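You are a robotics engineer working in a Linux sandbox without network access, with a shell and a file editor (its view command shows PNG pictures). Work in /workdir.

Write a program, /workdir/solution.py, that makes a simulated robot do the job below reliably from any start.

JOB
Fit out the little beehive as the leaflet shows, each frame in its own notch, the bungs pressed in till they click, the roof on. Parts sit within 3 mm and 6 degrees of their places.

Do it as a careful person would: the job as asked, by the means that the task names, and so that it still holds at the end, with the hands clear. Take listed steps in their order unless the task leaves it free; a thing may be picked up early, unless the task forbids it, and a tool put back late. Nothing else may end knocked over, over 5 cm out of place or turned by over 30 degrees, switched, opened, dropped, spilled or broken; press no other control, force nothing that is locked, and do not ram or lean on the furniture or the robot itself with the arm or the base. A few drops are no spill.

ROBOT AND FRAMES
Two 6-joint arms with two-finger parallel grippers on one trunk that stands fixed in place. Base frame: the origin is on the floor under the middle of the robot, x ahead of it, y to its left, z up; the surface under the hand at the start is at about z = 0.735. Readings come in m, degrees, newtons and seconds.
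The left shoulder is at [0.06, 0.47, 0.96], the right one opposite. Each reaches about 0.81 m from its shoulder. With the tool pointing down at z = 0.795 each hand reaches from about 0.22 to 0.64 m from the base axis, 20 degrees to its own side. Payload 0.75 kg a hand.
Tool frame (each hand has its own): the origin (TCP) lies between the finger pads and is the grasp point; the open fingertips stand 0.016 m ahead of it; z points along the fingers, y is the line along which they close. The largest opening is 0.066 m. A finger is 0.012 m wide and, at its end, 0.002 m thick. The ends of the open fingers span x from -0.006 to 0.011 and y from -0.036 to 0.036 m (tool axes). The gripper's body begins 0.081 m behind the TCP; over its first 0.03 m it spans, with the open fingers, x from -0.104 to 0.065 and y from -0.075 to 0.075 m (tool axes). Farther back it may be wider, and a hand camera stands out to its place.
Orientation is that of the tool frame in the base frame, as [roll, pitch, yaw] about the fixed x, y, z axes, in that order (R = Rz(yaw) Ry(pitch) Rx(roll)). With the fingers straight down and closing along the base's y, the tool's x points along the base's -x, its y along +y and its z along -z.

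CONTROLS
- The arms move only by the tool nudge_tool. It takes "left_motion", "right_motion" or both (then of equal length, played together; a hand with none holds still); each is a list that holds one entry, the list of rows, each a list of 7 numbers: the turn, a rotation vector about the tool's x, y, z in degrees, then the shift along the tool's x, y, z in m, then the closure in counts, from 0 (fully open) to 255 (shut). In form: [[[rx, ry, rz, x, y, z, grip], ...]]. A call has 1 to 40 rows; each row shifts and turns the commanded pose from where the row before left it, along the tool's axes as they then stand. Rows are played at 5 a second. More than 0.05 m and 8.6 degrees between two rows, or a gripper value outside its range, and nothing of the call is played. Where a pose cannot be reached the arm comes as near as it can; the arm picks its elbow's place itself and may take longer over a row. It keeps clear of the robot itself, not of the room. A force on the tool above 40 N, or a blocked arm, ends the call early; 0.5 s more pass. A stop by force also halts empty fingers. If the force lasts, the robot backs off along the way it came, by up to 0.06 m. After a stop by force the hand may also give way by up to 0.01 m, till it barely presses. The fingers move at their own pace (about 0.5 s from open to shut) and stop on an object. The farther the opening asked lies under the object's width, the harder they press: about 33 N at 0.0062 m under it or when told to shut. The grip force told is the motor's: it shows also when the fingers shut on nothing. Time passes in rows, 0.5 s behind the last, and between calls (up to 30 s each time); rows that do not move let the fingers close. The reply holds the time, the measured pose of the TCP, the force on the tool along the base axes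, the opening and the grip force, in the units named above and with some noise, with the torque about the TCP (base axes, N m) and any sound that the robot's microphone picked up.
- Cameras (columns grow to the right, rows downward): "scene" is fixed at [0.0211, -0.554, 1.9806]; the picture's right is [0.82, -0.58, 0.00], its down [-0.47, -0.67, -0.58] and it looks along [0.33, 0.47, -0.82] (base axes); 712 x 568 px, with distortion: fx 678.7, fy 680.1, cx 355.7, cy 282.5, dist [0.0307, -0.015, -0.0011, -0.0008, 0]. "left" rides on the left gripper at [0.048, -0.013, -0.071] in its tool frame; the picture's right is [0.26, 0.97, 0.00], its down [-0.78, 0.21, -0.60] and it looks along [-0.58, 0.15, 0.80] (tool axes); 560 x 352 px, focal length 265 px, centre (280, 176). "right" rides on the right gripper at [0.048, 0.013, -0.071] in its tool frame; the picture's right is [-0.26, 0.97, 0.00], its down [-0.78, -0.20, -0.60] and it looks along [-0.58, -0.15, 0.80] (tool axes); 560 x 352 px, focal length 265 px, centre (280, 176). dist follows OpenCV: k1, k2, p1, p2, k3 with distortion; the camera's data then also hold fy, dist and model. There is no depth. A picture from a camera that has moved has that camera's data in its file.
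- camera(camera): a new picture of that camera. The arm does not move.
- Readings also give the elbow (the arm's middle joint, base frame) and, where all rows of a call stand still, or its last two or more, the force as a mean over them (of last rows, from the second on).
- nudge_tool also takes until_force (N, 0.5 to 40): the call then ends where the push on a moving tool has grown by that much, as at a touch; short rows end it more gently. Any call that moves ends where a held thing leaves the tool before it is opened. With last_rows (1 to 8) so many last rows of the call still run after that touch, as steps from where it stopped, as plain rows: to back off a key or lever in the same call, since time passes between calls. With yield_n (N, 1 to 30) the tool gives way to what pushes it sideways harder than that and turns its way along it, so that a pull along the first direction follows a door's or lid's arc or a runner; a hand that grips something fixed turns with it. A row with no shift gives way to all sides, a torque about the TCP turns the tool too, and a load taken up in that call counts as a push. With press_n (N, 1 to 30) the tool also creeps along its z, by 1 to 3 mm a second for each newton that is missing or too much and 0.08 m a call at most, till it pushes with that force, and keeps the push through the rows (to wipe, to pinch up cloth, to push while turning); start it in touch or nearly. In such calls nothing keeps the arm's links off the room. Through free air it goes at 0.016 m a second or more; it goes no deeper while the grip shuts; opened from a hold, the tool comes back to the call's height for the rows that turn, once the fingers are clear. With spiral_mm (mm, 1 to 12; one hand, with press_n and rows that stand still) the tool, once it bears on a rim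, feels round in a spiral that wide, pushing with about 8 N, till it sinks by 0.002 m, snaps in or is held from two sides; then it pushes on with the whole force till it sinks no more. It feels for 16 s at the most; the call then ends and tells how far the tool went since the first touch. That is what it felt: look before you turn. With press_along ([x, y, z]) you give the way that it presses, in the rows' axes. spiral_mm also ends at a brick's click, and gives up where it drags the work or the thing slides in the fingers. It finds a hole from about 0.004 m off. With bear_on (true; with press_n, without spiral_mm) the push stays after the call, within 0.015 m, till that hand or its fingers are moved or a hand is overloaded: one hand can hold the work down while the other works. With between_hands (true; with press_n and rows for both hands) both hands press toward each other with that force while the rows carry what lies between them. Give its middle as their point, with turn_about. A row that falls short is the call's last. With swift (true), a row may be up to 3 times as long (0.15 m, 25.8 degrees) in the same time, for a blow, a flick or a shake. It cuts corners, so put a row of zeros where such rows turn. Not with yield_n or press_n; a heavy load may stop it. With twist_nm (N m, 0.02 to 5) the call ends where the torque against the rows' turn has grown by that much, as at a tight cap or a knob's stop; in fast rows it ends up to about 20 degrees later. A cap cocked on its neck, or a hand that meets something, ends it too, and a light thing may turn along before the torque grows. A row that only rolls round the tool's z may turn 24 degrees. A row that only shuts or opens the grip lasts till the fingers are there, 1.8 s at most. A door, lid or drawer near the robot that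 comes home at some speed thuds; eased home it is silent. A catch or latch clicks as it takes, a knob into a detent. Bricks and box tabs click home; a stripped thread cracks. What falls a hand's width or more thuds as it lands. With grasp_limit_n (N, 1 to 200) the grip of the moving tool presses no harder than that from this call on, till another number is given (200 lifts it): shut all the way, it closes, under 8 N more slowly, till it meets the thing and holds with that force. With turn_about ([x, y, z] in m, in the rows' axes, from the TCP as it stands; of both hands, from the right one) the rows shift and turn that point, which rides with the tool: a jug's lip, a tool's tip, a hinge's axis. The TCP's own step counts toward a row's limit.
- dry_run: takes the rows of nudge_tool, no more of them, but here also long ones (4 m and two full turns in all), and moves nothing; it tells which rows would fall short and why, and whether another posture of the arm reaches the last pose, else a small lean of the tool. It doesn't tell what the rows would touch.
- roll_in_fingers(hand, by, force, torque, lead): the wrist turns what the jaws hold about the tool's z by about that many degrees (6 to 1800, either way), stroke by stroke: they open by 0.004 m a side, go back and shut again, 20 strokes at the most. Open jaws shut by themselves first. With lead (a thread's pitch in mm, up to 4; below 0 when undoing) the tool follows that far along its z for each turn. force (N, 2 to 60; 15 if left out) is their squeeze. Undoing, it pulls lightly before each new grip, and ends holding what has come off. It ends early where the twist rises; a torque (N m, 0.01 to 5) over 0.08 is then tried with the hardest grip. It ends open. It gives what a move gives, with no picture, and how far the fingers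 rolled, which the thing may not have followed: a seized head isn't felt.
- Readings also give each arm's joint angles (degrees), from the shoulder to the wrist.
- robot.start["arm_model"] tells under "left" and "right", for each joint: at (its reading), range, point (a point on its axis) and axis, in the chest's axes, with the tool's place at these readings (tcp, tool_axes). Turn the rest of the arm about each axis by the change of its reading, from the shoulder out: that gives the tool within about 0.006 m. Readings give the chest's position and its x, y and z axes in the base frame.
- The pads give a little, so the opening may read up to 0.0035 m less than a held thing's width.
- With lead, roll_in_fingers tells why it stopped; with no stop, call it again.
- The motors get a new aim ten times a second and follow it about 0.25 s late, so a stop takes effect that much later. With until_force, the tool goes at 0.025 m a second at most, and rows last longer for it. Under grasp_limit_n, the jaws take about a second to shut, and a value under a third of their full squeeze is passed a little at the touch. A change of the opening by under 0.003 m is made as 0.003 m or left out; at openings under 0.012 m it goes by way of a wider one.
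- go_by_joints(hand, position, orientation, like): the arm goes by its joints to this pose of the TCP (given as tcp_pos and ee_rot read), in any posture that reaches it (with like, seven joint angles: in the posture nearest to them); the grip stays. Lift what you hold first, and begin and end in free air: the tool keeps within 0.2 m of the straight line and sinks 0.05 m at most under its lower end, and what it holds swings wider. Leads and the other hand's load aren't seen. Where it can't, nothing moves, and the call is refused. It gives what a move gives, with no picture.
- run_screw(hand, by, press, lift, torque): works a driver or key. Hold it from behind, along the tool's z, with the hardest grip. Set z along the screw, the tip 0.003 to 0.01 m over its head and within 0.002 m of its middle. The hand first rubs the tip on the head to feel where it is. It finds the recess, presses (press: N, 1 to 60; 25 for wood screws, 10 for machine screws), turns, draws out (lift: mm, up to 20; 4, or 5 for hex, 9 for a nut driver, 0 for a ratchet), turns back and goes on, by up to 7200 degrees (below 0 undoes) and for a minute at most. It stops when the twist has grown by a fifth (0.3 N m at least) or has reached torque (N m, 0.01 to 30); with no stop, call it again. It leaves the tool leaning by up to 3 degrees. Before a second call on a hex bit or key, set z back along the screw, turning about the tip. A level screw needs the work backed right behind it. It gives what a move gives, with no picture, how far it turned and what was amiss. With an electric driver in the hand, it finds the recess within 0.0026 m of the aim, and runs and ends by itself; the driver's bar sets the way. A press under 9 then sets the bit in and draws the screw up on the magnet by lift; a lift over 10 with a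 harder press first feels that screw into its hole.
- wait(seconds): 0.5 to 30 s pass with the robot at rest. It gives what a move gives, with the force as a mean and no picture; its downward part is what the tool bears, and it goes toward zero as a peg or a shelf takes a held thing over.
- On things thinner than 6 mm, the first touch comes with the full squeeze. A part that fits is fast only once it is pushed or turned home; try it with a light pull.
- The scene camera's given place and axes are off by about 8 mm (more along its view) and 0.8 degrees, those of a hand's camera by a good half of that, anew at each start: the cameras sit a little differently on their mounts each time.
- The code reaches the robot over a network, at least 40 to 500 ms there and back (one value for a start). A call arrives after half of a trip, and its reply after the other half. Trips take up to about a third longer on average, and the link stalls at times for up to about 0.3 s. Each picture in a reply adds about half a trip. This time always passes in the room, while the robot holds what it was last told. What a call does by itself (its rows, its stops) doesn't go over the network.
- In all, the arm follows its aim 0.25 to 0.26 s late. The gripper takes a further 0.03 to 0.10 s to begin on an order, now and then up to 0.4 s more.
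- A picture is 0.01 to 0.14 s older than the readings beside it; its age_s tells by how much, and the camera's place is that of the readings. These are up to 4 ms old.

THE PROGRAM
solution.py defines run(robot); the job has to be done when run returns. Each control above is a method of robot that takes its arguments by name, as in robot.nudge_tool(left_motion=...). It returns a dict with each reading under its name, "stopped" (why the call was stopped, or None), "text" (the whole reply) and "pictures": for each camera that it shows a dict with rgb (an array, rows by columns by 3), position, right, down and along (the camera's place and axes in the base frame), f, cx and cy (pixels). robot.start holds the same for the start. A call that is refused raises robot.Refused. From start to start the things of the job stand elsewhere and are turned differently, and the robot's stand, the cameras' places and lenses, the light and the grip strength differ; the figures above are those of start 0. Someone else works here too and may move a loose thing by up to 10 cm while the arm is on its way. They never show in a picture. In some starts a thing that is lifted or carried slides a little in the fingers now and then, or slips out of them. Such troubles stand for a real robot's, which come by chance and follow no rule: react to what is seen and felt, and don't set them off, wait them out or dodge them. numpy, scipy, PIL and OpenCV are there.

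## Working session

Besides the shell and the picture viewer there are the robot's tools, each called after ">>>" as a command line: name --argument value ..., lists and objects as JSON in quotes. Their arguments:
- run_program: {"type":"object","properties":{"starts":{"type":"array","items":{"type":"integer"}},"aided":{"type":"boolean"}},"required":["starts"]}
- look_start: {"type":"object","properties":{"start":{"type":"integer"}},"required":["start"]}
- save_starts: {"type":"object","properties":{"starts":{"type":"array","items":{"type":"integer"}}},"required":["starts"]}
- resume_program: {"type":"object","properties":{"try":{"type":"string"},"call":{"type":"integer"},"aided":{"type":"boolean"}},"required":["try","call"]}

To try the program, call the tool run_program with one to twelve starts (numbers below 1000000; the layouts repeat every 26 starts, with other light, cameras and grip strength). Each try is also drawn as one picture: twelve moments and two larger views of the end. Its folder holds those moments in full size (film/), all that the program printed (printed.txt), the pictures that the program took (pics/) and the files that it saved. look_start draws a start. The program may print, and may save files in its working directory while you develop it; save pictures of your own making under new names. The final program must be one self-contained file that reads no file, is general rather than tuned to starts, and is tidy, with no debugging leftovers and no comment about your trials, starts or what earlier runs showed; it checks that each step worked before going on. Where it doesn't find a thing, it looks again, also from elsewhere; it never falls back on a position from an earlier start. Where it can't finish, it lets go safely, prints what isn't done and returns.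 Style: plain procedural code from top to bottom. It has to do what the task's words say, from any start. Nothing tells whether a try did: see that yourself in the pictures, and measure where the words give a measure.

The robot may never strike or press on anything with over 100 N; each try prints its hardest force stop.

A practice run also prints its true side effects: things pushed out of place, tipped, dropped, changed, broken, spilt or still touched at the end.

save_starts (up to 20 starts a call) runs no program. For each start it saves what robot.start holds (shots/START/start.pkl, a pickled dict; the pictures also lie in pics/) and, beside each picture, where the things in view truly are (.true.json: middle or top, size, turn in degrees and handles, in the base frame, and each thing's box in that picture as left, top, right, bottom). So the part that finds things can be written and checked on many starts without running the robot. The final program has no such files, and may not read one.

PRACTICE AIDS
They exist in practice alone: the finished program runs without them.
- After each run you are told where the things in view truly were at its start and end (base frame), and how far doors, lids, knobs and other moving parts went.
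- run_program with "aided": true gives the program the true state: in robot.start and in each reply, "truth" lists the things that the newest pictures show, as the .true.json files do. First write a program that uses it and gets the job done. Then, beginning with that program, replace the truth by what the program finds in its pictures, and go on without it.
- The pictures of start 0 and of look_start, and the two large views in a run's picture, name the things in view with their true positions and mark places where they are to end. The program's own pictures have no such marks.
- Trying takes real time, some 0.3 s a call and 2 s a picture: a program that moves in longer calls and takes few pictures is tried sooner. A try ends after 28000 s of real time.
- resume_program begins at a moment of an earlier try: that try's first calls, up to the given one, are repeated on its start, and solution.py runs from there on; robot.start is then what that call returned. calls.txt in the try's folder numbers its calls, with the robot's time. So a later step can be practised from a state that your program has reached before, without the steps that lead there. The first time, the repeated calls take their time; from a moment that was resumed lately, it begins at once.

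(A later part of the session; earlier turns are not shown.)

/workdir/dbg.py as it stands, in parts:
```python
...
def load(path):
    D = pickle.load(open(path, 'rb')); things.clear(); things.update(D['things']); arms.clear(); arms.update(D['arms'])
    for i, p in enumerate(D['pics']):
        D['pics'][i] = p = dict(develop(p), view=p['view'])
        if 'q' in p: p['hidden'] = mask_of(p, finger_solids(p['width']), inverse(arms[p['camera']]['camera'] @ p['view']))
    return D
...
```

View /workdir/runs/026_start16/film.png

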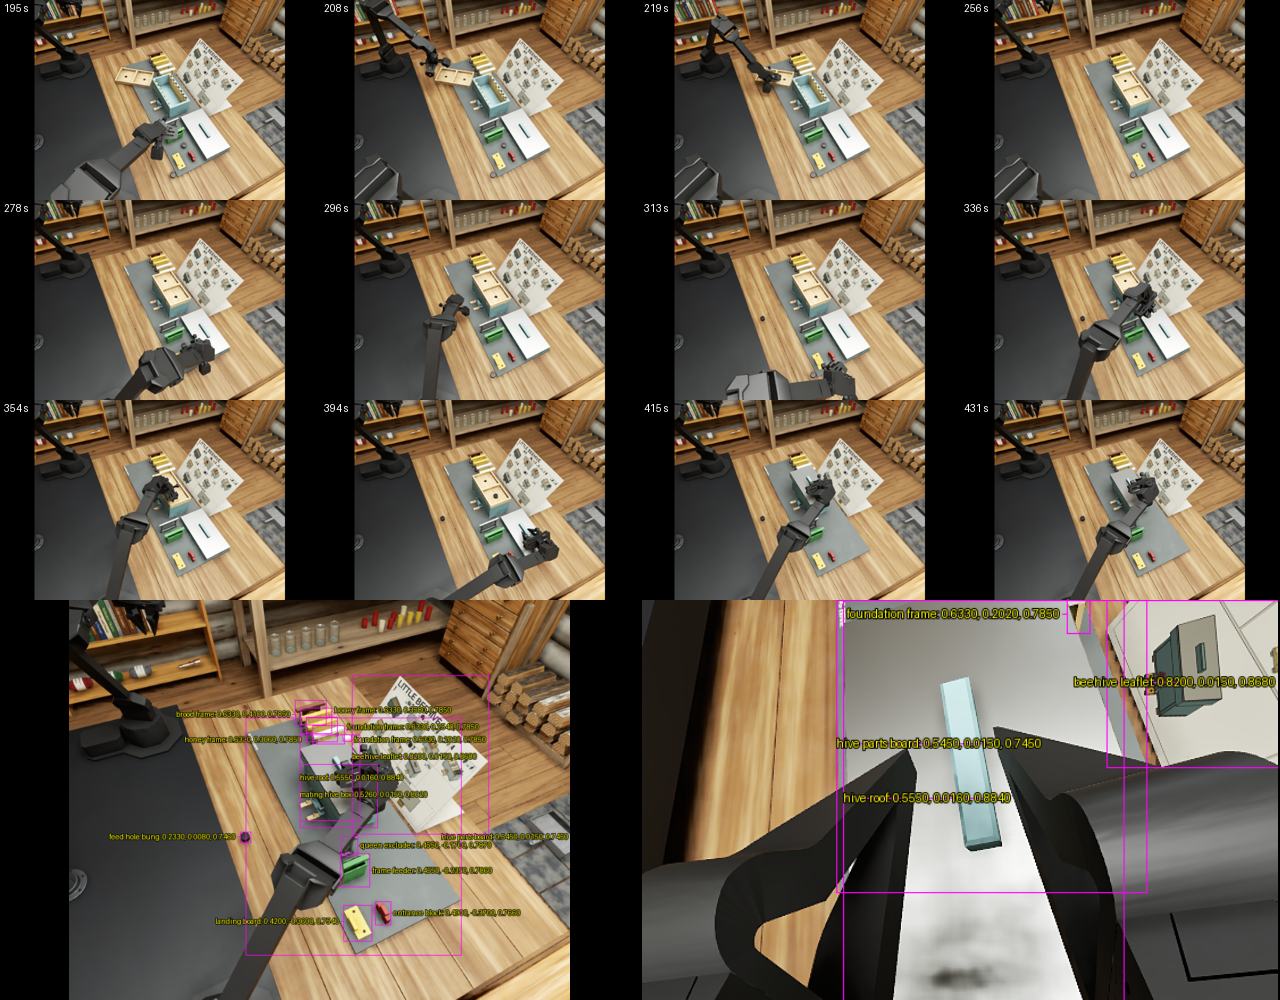

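```bash
cd /workdir && python3 - <<'E'
import pickle,numpy as np
D=pickle.load(open('runs/026_start16/log.pkl','rb'))
keys=set()
for l in D['log']:
    ks=set(l['r'])-keys; keys|=ks
    extra=[x for x in l['r']['text'].split('\n') if not x.startswith(('t:','left','right','chest'))]
    if extra or ks: print(l['call'],extra,ks if len(ks)<5 else '')
    if 135<=l['call']<=154: print(l['call'],l['r']['right_tcp_pos'],l['r']['right_ee_rot'],l['r']['right_wrist_force'],l['r']['right_grip_width'],l['r']['right_joint angles'],l['before']['right'][1].round(1))
E
ls runs/026_start16/pics | tail -30 | tr '\n' ' '; cat runs/026_start16/calls.txt | sed -n 85,100p
```

```text
57 [] 
58 [] {"left joints allow a turn about the tool's z of"}
70 [] {'right_mean force', 'left_mean force'}
135 [0.5469, -0.0528, 0.8942] [173.6, -33.8, 4.5] [-2.4, -1.6, 0.9] 0.026 [48.9, 52.2, 0.0, 45.0, -30.9, 65.3, -124.9] [  49.    51.5   45.1  -31.    65.6 -124.6]
136 [0.5468, -0.0535, 0.8935] [173.4, -33.7, 4.6] [2.8, 3.4, 2.8] 0.026 [48.9, 52.2, 0.0, 45.2, -31.0, 65.3, -124.9] [  48.9   51.6   45.4  -31.    65.4 -124.4]
137 [0.547, -0.0536, 0.8921] [173.4, -33.7, 4.7] [2.5, 4.2, 3.3] 0.0262 [48.9, 52.3, 0.0, 45.3, -31.1, 65.1, -124.8] [  48.9   51.7   45.6  -31.1   65.3 -124.3]
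138 [0.547, -0.0535, 0.8912] [173.4, -33.8, 4.7] [-5.9, -5.6, 2.6] 0.026 [48.9, 52.3, 0.0, 45.5, -31.2, 64.9, -124.7] [  48.9   51.8   45.7  -31.1   65.1 -124.1]
139 [0.547, -0.0535, 0.8912] [173.4, -33.8, 4.7] [-4.5, -3.4, 3.0] 0.026 [48.9, 52.3, 0.0, 45.5, -31.2, 64.9, -124.6] [  48.9   51.8   45.9  -31.1   64.9 -123.9]
140 [0.5474, -0.0532, 0.8895] [173.8, -34.0, 4.1] [4.3, 8.7, 10.2] 0.026 [48.9, 52.3, 0.0, 45.9, -31.3, 64.3, -123.9] [  48.8   51.9   46.   -31.1   64.7 -123.7]
142 [0.5475, -0.0531, 0.8893] [173.8, -34.2, 4.1] [4.5, 8.4, 10.0] 0.026 [48.9, 52.2, 0.0, 46.0, -31.5, 64.2, -123.7] [  48.8   52.    46.1  -31.1   64.6 -123.5]
143 [0.5477, -0.0531, 0.8892] [174.0, -34.4, 4.0] [-0.8, -0.2, 7.7] 0.026 [49.0, 52.1, 0.0, 46.4, -31.7, 63.8, -123.4] [  48.8   52.1   46.2  -31.2   64.5 -123.4]
144 [0.5473, -0.0533, 0.8893] [174.1, -34.2, 3.8] [-3.1, -2.9, 6.0] 0.026 [48.9, 52.1, 0.0, 46.3, -31.4, 64.0, -123.5] [  48.8   52.1   46.4  -31.2   64.4 -123.4]
145 [0.5476, -0.0535, 0.889] [174.8, -33.7, 3.1] [-2.2, -4.4, 11.1] 0.026 [48.7, 52.1, 0.0, 46.1, -30.7, 64.1, -123.5] [  48.8   52.2   46.6  -31.2   64.3 -123.3]
146 [0.5472, -0.0539, 0.8877] [175.7, -33.0, 2.3] [7.3, 4.6, 14.9] 0.0262 [48.5, 52.1, 0.0, 46.1, -29.7, 64.0, -123.6] [  48.8   52.6   46.8  -29.6   64.5 -123.3]
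147 [0.5453, -0.0543, 0.8861] [176.5, -32.1, 1.5] [-0.1, -3.7, 15.6] 0.026 [48.3, 51.8, 0.0, 46.5, -28.5, 64.0, -123.6] [  48.8   53.    47.1  -28.    64.8 -123.3]
148 [0.5445, -0.0547, 0.8847] [177.4, -31.2, 0.7] [3.9, -1.7, 17.4] 0.0262 [48.0, 51.8, 0.0, 46.5, -27.2, 64.1, -123.7] [  48.8   53.4   47.4  -26.4   65.1 -123.3]
149 [0.5436, -0.0551, 0.8838] [178.0, -30.4, 0.1] [12.0, 3.4, 22.5] 0.0262 [47.8, 51.8, 0.0, 46.4, -26.2, 64.3, -123.9] [  48.8   53.8   47.7  -24.9   65.3 -123.3]
150 [0.5432, -0.0553, 0.8839] [178.6, -29.4, -0.2] [4.2, -7.0, 20.1] 0.0262 [47.5, 51.8, 0.0, 46.0, -24.8, 64.6, -124.7] [  48.8   54.2   48.   -23.3   65.6 -123.3]
151 ['stops so far: 1, the hardest at 40 N', 'stopped in row 1 (right hand): the force on the tool passed its limit at 40 N (the readings are from after the stop); the commanded pose is now the measured one'] {'stops so far', 'stopped in row 1 (right hand)'}
151 [0.5435, -0.0553, 0.8833] [179.4, -28.9, -0.6] [-3.2, -3.5, 1.8] 0.0262 [47.2, 51.8, 0.0, 46.0, -23.9, 64.4, -125.0] [  48.8   54.7   48.3  -21.7   65.9 -123.3]
152 ['stops so far: 1, the hardest at 40 N'] set()
152 [0.5449, -0.0543, 0.8844] [174.5, -33.2, 2.6] [-6.9, -5.9, 7.2] 0.0262 [48.9, 52.3, 0.0, 46.4, -30.7, 64.4, -122.8] [  47.2   50.    45.8  -23.9   64.3 -125. ]
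153 ['stops so far: 1, the hardest at 40 N'] set()
153 [0.5458, -0.0546, 0.884] [174.1, -33.5, 3.2] [1.5, 4.1, 5.1] 0.0323 [48.9, 52.4, 0.0, 46.4, -31.1, 64.3, -123.0] [  48.8   52.2   46.6  -31.2   64.3 -123.3]
154 ['stops so far: 1, the hardest at 40 N'] set()
154 [0.5319, -0.0542, 0.9312] [174.4, -32.9, 2.2] [0.2, -0.5, -5.7] 0.0321 [49.9, 48.5, 0.0, 44.6, -29.7, 70.4, -124.6] [  48.8   52.2   46.6  -31.2   64.3 -123.3]
156 ['stops so far: 1, the hardest at 40 N'] set()
157 ['stops so far: 1, the hardest at 40 N'] set()
158 ['stops so far: 1, the hardest at 40 N'] set()
160 ['stops so far: 1, the hardest at 40 N'] set()
162 ['stops so far: 1, the hardest at 40 N'] set()
163 ['stops so far: 1, the hardest at 40 N'] set()
164 ['stops so far: 1, the hardest at 40 N'] set()
165 ['stops so far: 1, the hardest at 40 N'] set()
166 ['stops so far: 1, the hardest at 40 N'] set()
167 ['stops so far: 1, the hardest at 40 N'] set()
168 ['stops so far: 1, the hardest at 40 N'] set()
169 ['stops so far: 1, the hardest at 40 N'] set()
170 ['stops so far: 1, the hardest at 40 N'] set()
172 ['stops so far: 1, the hardest at 40 N'] set()
174 ['stops so far: 1, the hardest at 40 N'] set()
175 ['stops so far: 1, the hardest at 40 N'] set()
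176 ['stops so far: 1, the hardest at 40 N'] set()
177 ['stops so far: 1, the hardest at 40 N'] set()
178 ['stops so far: 1, the hardest at 40 N'] set()
179 ['stops so far: 1, the hardest at 40 N'] set()
180 ['stops so far: 1, the hardest at 40 N'] set()
182 ['stops so far: 1, the hardest at 40 N'] set()
183 ['stops so far: 1, the hardest at 40 N'] set()
184 ['stops so far: 1, the hardest at 40 N'] set()
185 ['stops so far: 1, the hardest at 40 N'] set()
186 ['stops so far: 1, the hardest at 40 N'] set()
187 ['stops so far: 1, the hardest at 40 N'] set()
188 ['stops so far: 1, the hardest at 40 N'] set()
189 ['stops so far: 1, the hardest at 40 N'] set()
190 ['stops so far: 1, the hardest at 40 N'] set()
191 ['stops so far: 1, the hardest at 40 N'] set()
192 ['stops so far: 1, the hardest at 40 N'] set()
193 ['stops so far: 1, the hardest at 40 N'] set()
194 ['stops so far: 1, the hardest at 40 N'] set()
195 ['stops so far: 1, the hardest at 40 N'] set()
196 ['stops so far: 1, the hardest at 40 N'] set()
197 ['stops so far: 1, the hardest at 40 N'] set()
198 ['stops so far: 1, the hardest at 40 N'] set()
199 ['stops so far: 1, the hardest at 40 N'] set()
200 ['stops so far: 1, the hardest at 40 N'] set()
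132_right.json 132_right.png 139_right.json 139_right.png 142_right.json 142_right.png 145_right.json 145_right.png 147_right.json 147_right.png 157_right.json 157_right.png 161_right.json 161_right.png 171_right.json 171_right.png 186_right.json 186_right.png 191_right.json 191_right.png 193_right.json 193_right.png 204_right.json 204_right.png 206_right.json 206_right.png 214_right.json 214_right.png 235_right.json 235_right.png 85 246.7 s nudge_tool
86 246.7 s camera
87 255.9 s nudge_tool
88 258.3 s nudge_tool
89 264.3 s nudge_tool
90 264.4 s camera
91 277.7 s nudge_tool
92 277.8 s camera
93 280.3 s nudge_tool
94 281.2 s nudge_tool
95 282.0 s nudge_tool
96 282.8 s nudge_tool
97 283.6 s nudge_tool
98 284.4 s nudge_tool
99 285.2 s nudge_tool
100 286.2 s nudge_tool
```

```bash
cd /workdir && cat mk.sh && wc -l src/*.py && cat src/a_geo.py src/b_models.py
```

```text
#!/bin/bash
# mk.sh [extra run file]: concatenates src parts
cd /workdir
cat src/[a-y]_*.py > core.py
if [ -n "$1" ]; then cat core.py dbg.py "$@" > solution.py; else cat core.py src/z_run.py > solution.py; fi
python3 -c "import ast;ast.parse(open('solution.py').read())"
   87 src/a_geo.py
  155 src/b_models.py
  155 src/c_vision.py
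  171 src/d_arm.py
  123 src/e_space.py
  153 src/f_look.py
  243 src/g_find.py
  192 src/h_plan.py
  196 src/i_move.py
 1475 total
"""Fits out the little beehive with two arms, guided by the cameras.

Every thing of the kit is a set of convex solids whose edges are fitted to the pictures. The hive
serves to calibrate both arms; then each part is found, gripped, measured in the fingers, put in
its place and checked there. Lengths are in m, those of the solids in mm, angles in degrees.
"""
import itertools

import cv2
import numpy as np
from scipy.optimize import lsq_linear
from scipy.spatial import ConvexHull, KDTree
from scipy.spatial.transform import Rotation

random = np.random.default_rng(1)
X, Y, Z = np.eye(3)


# ---------------------------------------------------------------- poses

def turn(axis, degrees):
    """Rotation matrices about axis 0, 1 or 2."""
    angle = np.radians(degrees)
    i, j = (axis + 1) % 3, (axis + 2) % 3
    R = np.zeros(np.shape(angle) + (3, 3))
    R[..., axis, axis] = 1
    R[..., i, i] = R[..., j, j] = np.cos(angle)
    R[..., j, i], R[..., i, j] = np.sin(angle), -np.sin(angle)
    return R


def pose(R=np.eye(3), p=(0, 0, 0)):
    T = np.zeros(np.broadcast_shapes(R.shape[:-2], np.shape(p)[:-1]) + (4, 4))
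    T[..., :3, :3], T[..., :3, 3], T[..., 3, 3] = R, p, 1
    return T


def shift(p):
    return pose(p=p)


def inverse(T):
    R = np.swapaxes(T[..., :3, :3], -1, -2)
    return pose(R, -(R @ T[..., :3, 3:])[..., 0])


def apply(T, points):
    return np.asarray(points) @ np.swapaxes(T[..., :3, :3], -1, -2) + T[..., None, :3, 3]


def as_pose(step):
    """The pose of a step: a shift and a rotation vector in radians."""
    return pose(Rotation.from_rotvec(step[..., 3:]).as_matrix(), step[..., :3])


def as_step(T):
    return np.concatenate([T[..., :3, 3], Rotation.from_matrix(T[..., :3, :3]).as_rotvec()], -1)


def adjoint(T):
    """Carries a small step in the frame T over into the frame that T is given in."""
    R = T[:3, :3]
    return np.block([[R, np.cross(T[:3, 3], R.T).T], [0 * R, R]])


def spread(mm, degrees):
    """Standard deviations of a step."""
    return np.r_[np.broadcast_to(mm, 3) / 1000, np.radians(np.broadcast_to(degrees, 3))]


def covariance(mm, degrees, frame=np.eye(4)):
    """Covariance of a step whose deviations are given in another frame."""
    root = adjoint(frame) * spread(mm, degrees)
    return root @ root.T


def between(start, end, count):
    """Poses along the straight way from start to end, the start left out."""
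    return start @ as_pose(np.linspace(0, 1, count + 1)[1:, None] * as_step(inverse(start) @ end))


def apart(A, B):
    """Distance and angle between two poses."""
    step = as_step(inverse(A) @ B)
    return np.linalg.norm(step[..., :3], axis=-1), np.degrees(np.linalg.norm(step[..., 3:], axis=-1))


# ---------------------------------------------------------------- shapes of the kit

def box(x0, x1, y0, y1, z0, z1):
    return np.array([[x, y, z] for x in (x0, x1) for y in (y0, y1) for z in (z0, z1)], float)


def bevelled(x0, x1, y0, y1, z0, z1, by):
    return np.vstack([box(x0, x1, y0, y1, z0, z1 - by), box(x0 + by, x1 - by, y0 + by, y1 - by, z0, z1)])


def rounded(x0, x1, y0, y1, z0, z1, by):
    return np.vstack([box(x0, x1, y0 + by, y1 - by, z0 + by, z1 - by), box(x0 + by, x1 - by, y0, y1, z0 + by, z1 - by),
                      box(x0 + by, x1 - by, y0 + by, y1 - by, z0, z1)])


def ring(x, y, z, radius, count=24):
    angle = np.arange(count) * 2 * np.pi / count
    return np.c_[x + radius * np.cos(angle), y + radius * np.sin(angle), np.full(count, z)]


def turned(x, y, profile, count=24):
    return np.vstack([ring(x, y, z, radius, count) for z, radius in profile])


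def mirrored(axis, *solids):
    flip = 1 - 2 * np.eye(3)[axis]
    return list(solids) + [(stuff, corners * flip) for stuff, corners in solids]


NOTCHES = [(97, 19.1), (63, 19.1), (29, 19.1), (-5, 19.1), (-39, 19.1), (-66, 11.1), (-95, 15.1)]


def hive_solids():
    """The hive: x leads from its entrance to its back, z up from its feet."""
    solids = [('teal', box(-66, 66, -127, 127, 13.6, 23.4)), ('teal', rounded(-85, -60, -40.2, 40.2, 12, 21.8, 2)),
              ('black', box(-66.3, -66, -20, 20, 21.8, 33.8))]
    solids += mirrored(0, ('teal', box(59.9, 66, -114.9, 114.9, 23.4, 116.1)),
                       ('wood', box(49.8, 59.9, -114.9, 114.9, 23.4, 98.9)))
    solids += mirrored(1, ('teal', box(-66, 66, 114.9, 127, 23.4, 116.1)),
                       ('metal', box(-81.6, -66, 25.8, 31, 21.8, 39.8)),
                       ('metal', box(-81.6, -79.1, 18, 25.8, 21.8, 39.8)),
                       ('wood', rounded(-124.2, -60, 19.9, 36.2, 2, 11.8, 2)),
                       ('peg', turned(-101, 28, [(11.8, 2.9), (23.8, 2.9), (24.9, 2)], 12)),
                       *mirrored(0, ('wood', box(48, 62.5, 100.5, 116.8, 0, 13.6))))
    edges = [114.9] + [y + side * width / 2 for y, width in NOTCHES for side in (1, -1)] + [-114.9]
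    for high, low in zip(edges[::2], edges[1::2]):
        crest = box(49.8, 59.9, low + (low > -114), high - (high < 114), 115, 117)
        solids += mirrored(0, ('wood', np.vstack([box(49.8, 59.9, low, high, 98.9, 115), crest])))
    return solids


def frame_solids(bar, comb):
    return [(bar, box(-59, 59, -9, 9, 71, 82)), ('comb', box(-39, 39, -comb, comb, 7, 71)),
            ('wood', box(-39, 39, -8, 8, 0, 7))] + mirrored(0, ('wood', box(39, 45.5, -8, 8, 0, 71)))


def holder_solids(x, y, height):
    return (mirrored(1, ('holder', box(-x, x, y - 3.3, y, 0, height)))
            + mirrored(0, ('holder', box(x - 3.3, x, 3.3 - y, y - 3.3, 0, height))))


def finger_solids(width):
    """The fingers in the tool's frame: a wedge, a bulge and a base each."""
    wedge = np.array([[8, 0.36, 16.2], [-1.55, 0.1, 15.6], [8, 1.85, 16.2], [-1.55, 1.6, 15.6],
                      [21, 7, -47], [-27.5, 7.2, -57], [21, 28.8, -47], [-27.5, 33, -57]])
    bulge = turned(14.5, -51.4, [(7.8, 12.9), (25, 12.9)], 16)[:, [0, 2, 1]]
    aside = Y * width * 500
    return mirrored(1, ('wedge', wedge + aside), ('bulge', bulge + aside), ('base', box(-25, 24, 8, 25, -68, -54) + aside))


HAND_BODY = [('rail', box(-27, 30, -75, 75, -111, -81)), ('motor', box(-30, 30, -25, 25, -215, -111)),
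             ('bracket', box(-65, -30, -14, 14, -135, -112)), ('camera', box(30, 65, -25, 25, -90, -62)),
             ('block', apply(pose(turn(1, 25), [-82.5, 0, -104.6]), box(-22, 22, -22, 22, -30, 0)))]
SOLIDS = {
    'hive': hive_solids(),
    'block': [('red', box(-6, 6, -25, 25, 8, 30)), ('red', bevelled(-6, 6, -13, 13, 30, 44, 1))]
    + mirrored(1, ('red', box(-6, 6, 6, 25, 0, 8))),
    'landing': [('yellow', box(-19.5, 19.5, -40, 40, 0, 7.6)), ('yellow', bevelled(-19.5, -9.5, -18, 18, 7.6, 19.6, 1))],
    'honey': frame_solids('yellow', 8),
    'brood': frame_solids('brown', 8),
    'foundation': frame_solids('white', 1.5),
    'excluder': [('metal', box(-59, 59, -5, 5, 76.5, 87)), ('metal', box(-42.3, 42.3, -3, 3, 0, 8))]
    + mirrored(0, ('metal', box(42.3, 48.2, -3, 3, 0, 76.5))),
    'feeder': [('green', box(-59, 59, -7, 7, 73.3, 84))] + mirrored(1, ('green', box(-46.8, 46.8, 13.8, 17, 0, 72.2)))
    + mirrored(0, ('green', box(43.6, 46.8, -13.8, 13.8, 0, 72.2))),
    'crown': [('wood', box(-66, 66, -127, 127, 3.9, 10.6)), ('wood', box(-57.6, 57.6, -7, 7, 10.6, 27.8))]
    + mirrored(0, ('wood', box(57.6, 66, -127, 127, 10.6, 30)))
    + mirrored(1, ('wood', box(-57.6, 57.6, 118.4, 127, 10.6, 30)), ('wood', box(-47.5, 47.5, 94, 113, 0, 3.9))),
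    'bung': [('black', turned(0, 0, [(7, 14), (20.8, 14), (22, 12.8)])), ('cork', turned(0, 0, [(0, 7.5), (1.5, 9), (7, 9)]))],
    'roof': [('teal', bevelled(-8, 8, -45, 45, 38.3, 58.2, 1.5)), ('tin', box(-75.7, 75.7, -136.7, 136.7, 33, 38.3)),
             ('teal', box(-75.7, 75.7, -136.7, 136.7, 0, 33))],
    'frame holder': holder_solids(50, 12.8, 12),
    'excluder holder': holder_solids(51.6, 6.6, 10),
    'board': [('grey', box(-175, 155, -440, 440, -9, 0))],
    'table': [('wood', box(-2000, 2000, -2000, 2000, -500, -9))],
    'stand': [('black', box(-500, 180, -650, 650, 0, 840))],
    'leaflet': [('paper', box(0, 150, -235, 235, 0, 305))],
    'clutter': [('any', box(-400, 300, -700, 700, 0, 95))],
}
HOLES = {'landing': [ring(4, y, 7.6, 3.55, 16) for y in (-28, 28)], 'crown': [ring(0, y, 10.6, 9.4) for y in (-69.5, 69.5)]}


def build_model(solids, holes=(), gap=2.0):
    """Points along those edges of the solids that can show, and the solids' bounding planes."""
    planes, edges = [], [(a, b, Z, Z, -1) for hole in holes for a, b in zip(hole, np.roll(hole, 1, 0))]
    for number, (_, corners) in enumerate(solids):
        hull = ConvexHull(corners)
        faces = hull.equations
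        planes.append(faces[np.unique(faces.round(4) + 0.0, axis=0, return_index=True)[1]])
        for face, neighbours in enumerate(hull.neighbors):
            for corner, other in enumerate(neighbours):
                if other > face and faces[face, :3] @ faces[other, :3] < 0.9999:
                    ends = corners[np.delete(hull.simplices[face], corner)]
                    edges.append((*ends, faces[face, :3], faces[other, :3], number))
    start, end, first, second, solid = map(np.array, zip(*edges))
    length = np.linalg.norm(end - start, axis=1)
    count = np.maximum(1, np.round(length / gap)).astype(int)
    edge = np.repeat(np.arange(len(edges)), count)
    points = start[edge] + (end - start)[edge] * np.concatenate([(np.arange(n) + 0.5) / n for n in count])[:, None]
    first, second, solid = first[edge], second[edge], solid[edge]
    most = max(map(len, planes))
    planes = np.array([np.resize(faces, (most, 4)) for faces in planes])

    # An edge is gone where a solid of the same stuff continues one of its faces, or where it is buried.
    ways = np.array([first - second, second - first, first + second])
    inside = np.array([(planes[..., :3] @ (points + 0.2 * way).T + planes[..., 3:]).max(1) < 0 for way in ways])
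    inside &= np.arange(len(solids))[:, None] != solid
    beside = np.where(inside.any(1), inside.argmax(1), -1)
    filled = (beside >= 0).sum(0)
    stuff = np.array([name for name, _ in solids] + ['hole'])
    keep = (solid < 0) | (filled % 2 == 0) | ((filled == 1) & (stuff[beside[:2].max(0)] != stuff[solid]))
    outward = ways[np.where(beside[2] < 0, 2, np.where(beside[0] < 0, 0, 1)), np.arange(len(points))]
    samples = dict(points=points / 1000, along=((end - start) / count[:, None])[edge] / 1000, outward=outward / 4000,
                   first=first, second=second, stuff=stuff[solid], convex=(filled == 0) & (solid >= 0),
                   smooth=(solid >= 0) & ((first * second).sum(1) > 0.85))
    return dict({key: value[keep] for key, value in samples.items()}, planes=planes * [1, 1, 1, 0.001],
                boxes=np.array([[corners.min(0), corners.max(0)] for _, corners in solids]) / 1000)


def surface_points(solids, gap):
    """The solids' corners, and points on their faces about gap apart."""
    points = []
    for _, corners in solids:
        triangles = corners[ConvexHull(corners).simplices]
        count = int(2 * np.ptp(corners, axis=0).max() / gap) + 1
        shares = np.array([(i, j, count - i - j) for i in range(count + 1) for j in range(count + 1 - i)]) / count
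        dense = np.vstack([corners, *(shares @ triangles)])
        points += [corners[::len(corners) // 12 + 1], dense[np.unique(np.round(dense / gap), axis=0, return_index=True)[1]]]
    return np.unique(np.vstack(points), axis=0) / 1000


MODELS = {kind: build_model(solids, HOLES.get(kind, ()), 2.0 if kind not in ('table', 'stand', 'clutter') else 200)
          for kind, solids in SOLIDS.items()}
```

```bash
cd /workdir && cat src/d_arm.py src/e_space.py
```

```text
# ---------------------------------------------------------------- the arms

HANDS = ('left', 'right')
OTHER = {'left': 'right', 'right': 'left'}
SIDE = {'left': -1, 'right': 1}
UPPER_ARM, FOREARM, TOOL = np.array([0.06, 0, 0.2999]), 0.3, 0.19973
STRAIGHT = np.degrees(np.arctan2(UPPER_ARM[0], UPPER_ARM[2]))
LOWEST, HIGHEST = np.array([-175, -104, 15, -175, 8, -175]), np.array([175, 70, 178, 175, 126, 175])
STIFFNESS = np.array([43, 265, 227, 10, 37, 10.4])
OPEN = 0.066
arms = {}


def shoulder(hand):
    return np.array([0.06, -0.47 * SIDE[hand], 0.96])


def linkage(hand, q):
    """Elbow, wrist and tool pose that an arm without faults has at the joint angles q."""
    q = np.moveaxis(q, -1, 0)
    upper = turn(2, SIDE[hand] * q[0]) @ turn(1, q[1])
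    lower = upper @ turn(1, q[2])
    elbow = shoulder(hand) + upper @ UPPER_ARM
    wrist = elbow + FOREARM * lower[..., 2]
    R = lower @ turn(2, SIDE[hand] * q[3]) @ turn(1, q[4]) @ turn(2, SIDE[hand] * q[5])
    return elbow, wrist, pose(R, wrist + TOOL * R[..., 2])


def tool_pose(hand, q=None):
    """Where the tool truly is when the joints read q, or as they read now."""
    arm = arms[hand]
    return arm['base'] @ linkage(hand, (arm['q'] if q is None else q) + arm['offsets'])[2] @ arm['flange']


def joints_for(hand, T):
    """Joint readings that bring the tool truly to the poses T; a straight elbow means out of reach."""
    arm = arms[hand]
    T = inverse(arm['base']) @ T @ inverse(arm['flange'])
    x, y, z = np.moveaxis(T[..., :3, 3] - TOOL * T[..., :3, 2] - shoulder(hand), -1, 0)
    upper, square = np.linalg.norm(UPPER_ARM), x * x + y * y + z * z
    bend = np.arccos(np.clip((square - upper ** 2 - FOREARM ** 2) / (2 * upper * FOREARM), -1, 1))
    lift = np.arctan2(np.hypot(x, y), z) - np.arctan2(FOREARM * np.sin(bend), upper + FOREARM * np.cos(bend))
    waist = np.arctan2(y, x)
    M = np.swapaxes(turn(2, np.degrees(waist)) @ turn(1, np.degrees(lift + bend)), -1, -2) @ T[..., :3, :3]
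    q = np.degrees(np.stack([waist, lift, bend, np.arctan2(M[..., 1, 2], M[..., 0, 2]), np.arccos(np.clip(M[..., 2, 2], -1, 1)),
                             np.arctan2(M[..., 2, 1], -M[..., 2, 0])], -1))
    return q * [SIDE[hand], 1, 1, SIDE[hand], 1, SIDE[hand]] + [0, -STRAIGHT, STRAIGHT, 0, 0, 0] - arm['offsets']


def joint_room(q):
    """Degrees left to the nearest limit of a joint."""
    return np.minimum(q - LOWEST, HIGHEST - q).min(-1)


def derivative(function, values, size=0.01):
    """Steps in its own frame that the pose function(values) makes for a change of each value."""
    back = inverse(function(values))
    return np.array([as_step(back @ function(values + size * unit)) for unit in np.eye(len(values))]).T / size


def note_pose(hand, read):
    """Sharpens the coarse joint readings with the finer reading of the tool's pose."""
    arm, noise = arms[hand], spread(0.1, 0.05)
    jacobian = derivative(lambda q: linkage(hand, q)[2], arm['q']) / noise[:, None]
    miss = as_step(inverse(linkage(hand, arm['q'])[2]) @ read) / noise
    arm['q'] = arm['q'] + np.linalg.solve(jacobian.T @ jacobian + np.eye(6) / 0.06 ** 2, jacobian.T @ miss)


def read_pose(hand, reply):
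    return pose(Rotation.from_euler('xyz', reply[hand + '_ee_rot'], degrees=True).as_matrix(), reply[hand + '_tcp_pos'])


def note_readings(reply):
    for hand, arm in arms.items():
        arm['q'], arm['width'] = np.delete(reply[hand + '_joint angles'], 2), reply[hand + '_grip_width']
        arm['force'] = np.array(reply[hand + '_wrist_force'])
        note_pose(hand, read_pose(hand, reply))
    return reply


def lever_of(hand, q):
    T = linkage(hand, q)[2]
    return np.hypot(*(T[:3, 3] - 0.12 * T[:3, 2] - shoulder(hand))[:2])


def lag(hand, q, way):
    """How far the soft joints rest from their command after moving this way (1, -1, or 0 for the middle)."""
    lever = lever_of(hand, q)
    forward = np.array([-0.1, 1.3 * lever - 0.45, -0.2, -0.15, -0.05, -0.15])
    backward = np.array([0.1, 5.4 * lever - 0.05, 0.75, 0.15, 0.35, 0.15])
    return (forward + backward + way * (forward - backward)) / 2


def grip_counts(width):
    return int(round(255 * (1 - np.clip(width / OPEN, 0, 1))))


def send(robot, hand, commands, **options):
    """Leads the arm's command through these joint angles, a row each, or more where a row would be too long."""
    arm, rows, reached = arms[hand], [], []
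    for command in commands:
        start = reached[-1] if reached else arm['command']
        length, angle = apart(linkage(hand, start)[2], linkage(hand, command)[2])
        count = int(max(length / 0.04, angle / 7, np.abs(command - start).max() / 9)) + 1
        way = np.linspace(start, command, count + 1)
        poses = linkage(hand, way)[2]
        steps = as_step(inverse(poses[:-1]) @ poses[1:])
        rows += np.c_[np.degrees(steps[:, 3:]), steps[:, :3], np.full(count, grip_counts(arm['grip']))].tolist()
        reached += list(way[1:])
    arm['sounds'] = ''
    for first in range(0, len(rows), 40):
        reply = note_readings(robot.nudge_tool(**{hand + '_motion': [rows[first:first + 40]]}, **options))
        arm['command'] = reached[:first + 40][-1]
        arm['sounds'] += str(reply.get('sounds') or reply['text'])
        if reply['stopped']:
            arm['command'] = arm['q'] - lag(hand, arm['q'], 0)
            return False
    return True


def follow(robot, hand, path, touching=False):
    """Moves the joints along a path, taking up their play wherever one of them turns back."""
    arm = arms[hand]
    before = last = arm['q']
    behind, way, commands = before - arm['command'], np.zeros(6), []
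    for q in path:
        way = np.where(np.abs(q - last) > 0.02, np.sign(q - last), way)
        needed = np.where(way != 0, lag(hand, q, way), behind)
        if np.abs(needed - behind).max() > 0.6:
            commands.append(last - behind - 0.9 * (needed - behind))
        commands.append(q - needed)
        last, behind = q, needed
    done = send(robot, hand, commands)
    if done and not touching:
        behind = arm['q'] - arm['command']
        possible = np.clip(behind, lag(hand, arm['q'], 1), lag(hand, arm['q'], -1))
        moved = (way != 0) & (np.ptp(np.vstack([before, *path[:-1], arm['q']]), axis=0) > 0.1)
        arm['command'] = arm['command'] + 0.8 * (behind - np.where(moved, lag(hand, arm['q'], way), possible))
    return done


def eased(start, end, hand):
    """Joint angles from start to end, slow at both ends."""
    length, angle = apart(tool_pose(hand, start), tool_pose(hand, end))
    count = int(max(length / 0.028, angle / 5, np.abs(end - start).max() / 5.5)) + 2
    return start + (end - start) * (1 - np.cos(np.linspace(0, np.pi, count + 1)[1:, None])) / 2


def slide(robot, hand, target, pace=0.008, touching=False):
    """Moves the tool straight to a pose near by."""
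    start = tool_pose(hand)
    length, angle = apart(start, target)
    path = joints_for(hand, between(start, target, int(max(length / pace, angle / 3)) + 1))
    return follow(robot, hand, np.clip(path, LOWEST, HIGHEST), touching)


def set_grip(robot, hand, width, **options):
    arms[hand]['grip'] = width
    return send(robot, hand, [arms[hand]['command']], **options)


def start_arms(robot):
    for hand in HANDS:
        camera = inverse(develop(robot.start['pictures'][hand])['view'] @ read_pose(hand, robot.start))
        arms[hand] = dict(base=np.eye(4), offsets=np.zeros(6), flange=np.eye(4), given_camera=camera, camera=camera,
                          grip=OPEN, held=None)
    note_readings(robot.start)
    for hand, arm in arms.items():
        arm['command'] = arm['q'] - lag(hand, arm['q'], 0)


# ---------------------------------------------------------------- keeping clear of the room

things = {}
FINGER_POINTS = np.vstack([surface_points(finger_solids(0)[:1], 7), surface_points(finger_solids(0)[1:3], 16)])
BODY_POINTS = surface_points(HAND_BODY, 22)


class Trouble(Exception):
    """A step that did not work out."""


def put_thing(name, kind, T):
    things[name] = dict(things.get(name, {}), kind=kind, pose=T)


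def model_of(name):
    return MODELS[things[name]['kind']]


def standing(*but):
    """The things whose place is known and that no hand holds."""
    held = [arm['held'] for arm in arms.values()]
    return [name for name, thing in things.items() if thing['pose'] is not None and name not in held and name not in but]


def hand_points(width):
    """Points on the hand, and the room to leave around each."""
    finger = FINGER_POINTS + Y * width / 2
    points = np.vstack([finger, finger * [1, -1, 1], BODY_POINTS])
    return points, np.clip(-0.06 * points[:, 2], 0, 0.005)


def distance_to(model, points, far):
    """How far points in the model's frame lie outside the boxes round its solids, up to far."""
    boxes, points = model['boxes'].astype(np.float32), points.astype(np.float32)
    distance = np.maximum(boxes[:, 0].min(0) - points, points - boxes[:, 1].max(0)).max(-1)
    x, y, z = points[distance < far].T.copy()
    least = np.full(len(x), far, np.float32)
    for (x0, y0, z0), (x1, y1, z1) in boxes:
        least = np.minimum(least, np.maximum.reduce([x0 - x, x - x1, y0 - y, y - y1, z0 - z, z - z1]))
    distance[distance < far] = least
    return np.minimum(distance, far)


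def room_around(points, pad, but=(), far=0.05):
    """For sets of points (sets, points, 3): the least distance of each set to the standing things, up to far."""
    room = np.full(len(points), far)
    low, high = points.min(1), points.max(1)
    for name in standing(*but):
        model, T = model_of(name), things[name]['pose']
        corners = apply(T, box(*np.c_[model['boxes'][:, 0].min(0), model['boxes'][:, 1].max(0)].ravel()))
        near = np.maximum(corners.min(0) - high, low - corners.max(0)).max(1) < far + np.max(pad)
        if near.any():
            distance = distance_to(model, apply(inverse(T), points[near]), far + np.max(pad)) - pad
            room[near] = np.minimum(room[near], distance.min(1))
    return room


def arm_points(hand, q, width=None, load=None):
    """Points on the forearm, the hand and what it carries (kind, pose in the tool), with the room to leave around each."""
    arm = arms[hand]
    points, pad = hand_points(arm['grip'] if width is None else width)
    if load is None and arm['held']:
        load = things[arm['held']]['kind'], things[arm['held']]['in tool']
    if load:
        carried = apply(load[1], MODELS[load[0]]['points'][::5])
        points, pad = np.vstack([points, carried]), np.r_[pad, np.zeros(len(carried))]
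    elbow, wrist, _ = linkage(hand, q + arm['offsets'])
    forearm = apply(arm['base'], elbow[:, None] + np.linspace(0, 1, 8)[:, None] * (wrist - elbow)[:, None])
    return np.concatenate([apply(tool_pose(hand, q), points), forearm], 1), np.r_[pad, np.full(8, 0.045)]


def clearance(hand, q, width=None, load=None, but=()):
    """The least distance to the room and to the other arm, for each of many sets of joint angles."""
    points, pad = arm_points(hand, q, width, load)
    other, other_pad = arm_points(OTHER[hand], arms[OTHER[hand]]['q'][None])
    gap = KDTree(other[0]).query(points[:, ::-3], distance_upper_bound=0.15)
    gap = gap[0] - np.r_[other_pad, 0][gap[1]] - pad[::-3] - 0.03
    return np.minimum(room_around(points, pad, but), gap.min(1))


def raised(hand, q, height):
    """Joint angles with the hand so much higher, and drawn in as far as that takes."""
    T = shift(Z * height) @ tool_pose(hand, q)
    out = T[:3, 3] - TOOL * T[:3, 2] - apply(arms[hand]['base'], [shoulder(hand)])[0]
    T[:2, 3] += out[:2] * min(0, np.sqrt(max(0.58 ** 2 - out[2] ** 2, 0.01)) / np.hypot(*out[:2]) - 1)
    higher = joints_for(hand, T)
    if joint_room(higher) < 0 or np.abs(higher - q)[3:].max() > 60:
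        higher[3:] = q[3:]
    return np.clip(higher, LOWEST, HIGHEST)


def way_is_clear(hand, stations, margin):
    q = np.vstack([stations[0], *(eased(a, b, hand) for a, b in zip(stations, stations[1:]))])
    q = np.vstack([np.stack([q[:-1], (q[:-1] + q[1:]) / 2], 1).reshape(-1, 6), q[-1]])
    gone = np.r_[0, np.cumsum(np.linalg.norm(np.diff(tool_pose(hand, q)[:, :3, 3], axis=0), axis=1))]
    room = clearance(hand, q)
    needed = np.minimum(np.minimum(room[0] + 0.1 * gone, room[-1] + 0.1 * (gone[-1] - gone)), margin)
    return (room > needed - 0.002).all()


def travel(robot, hand, goal):
    """Takes the arm to these joint angles through free air."""
    start = arms[hand]['q']
    heights = sorted(itertools.product((0, 0.04, 0.09, 0.15, 0.22), repeat=2), key=sum)
    ways = [[start, *(raised(hand, q, up) for q, up in zip((start, goal), ups) if up), goal] for ups in heights]
    for _ in range(60):
        first, last = (raised(hand, q, random.uniform(0.02, 0.2)) for q in (start, goal))
        middle = (first + last) / 2 + random.normal(size=6) * [12, 10, 15, 25, 20, 25] - [0, 15, -10, 0, 0, 0]
        ways.append([start, first, np.clip(middle, LOWEST, HIGHEST), last, goal])
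    way = next((way for margin in (0.025, 0.008) for way in ways if way_is_clear(hand, way, margin)), None)
    if way is None:
        raise Trouble('the %s arm finds no free way' % hand)
    if not follow(robot, hand, np.vstack([eased(a, b, hand) for a, b in zip(way, way[1:])])):
        raise Trouble('the %s arm was stopped on its way' % hand)


def park(robot, hand):
    resting = np.array([-60, -25, 112, 0, 90, 0])
    if np.abs(arms[hand]['q'] - resting).max() > 5:
        travel(robot, hand, resting)
```

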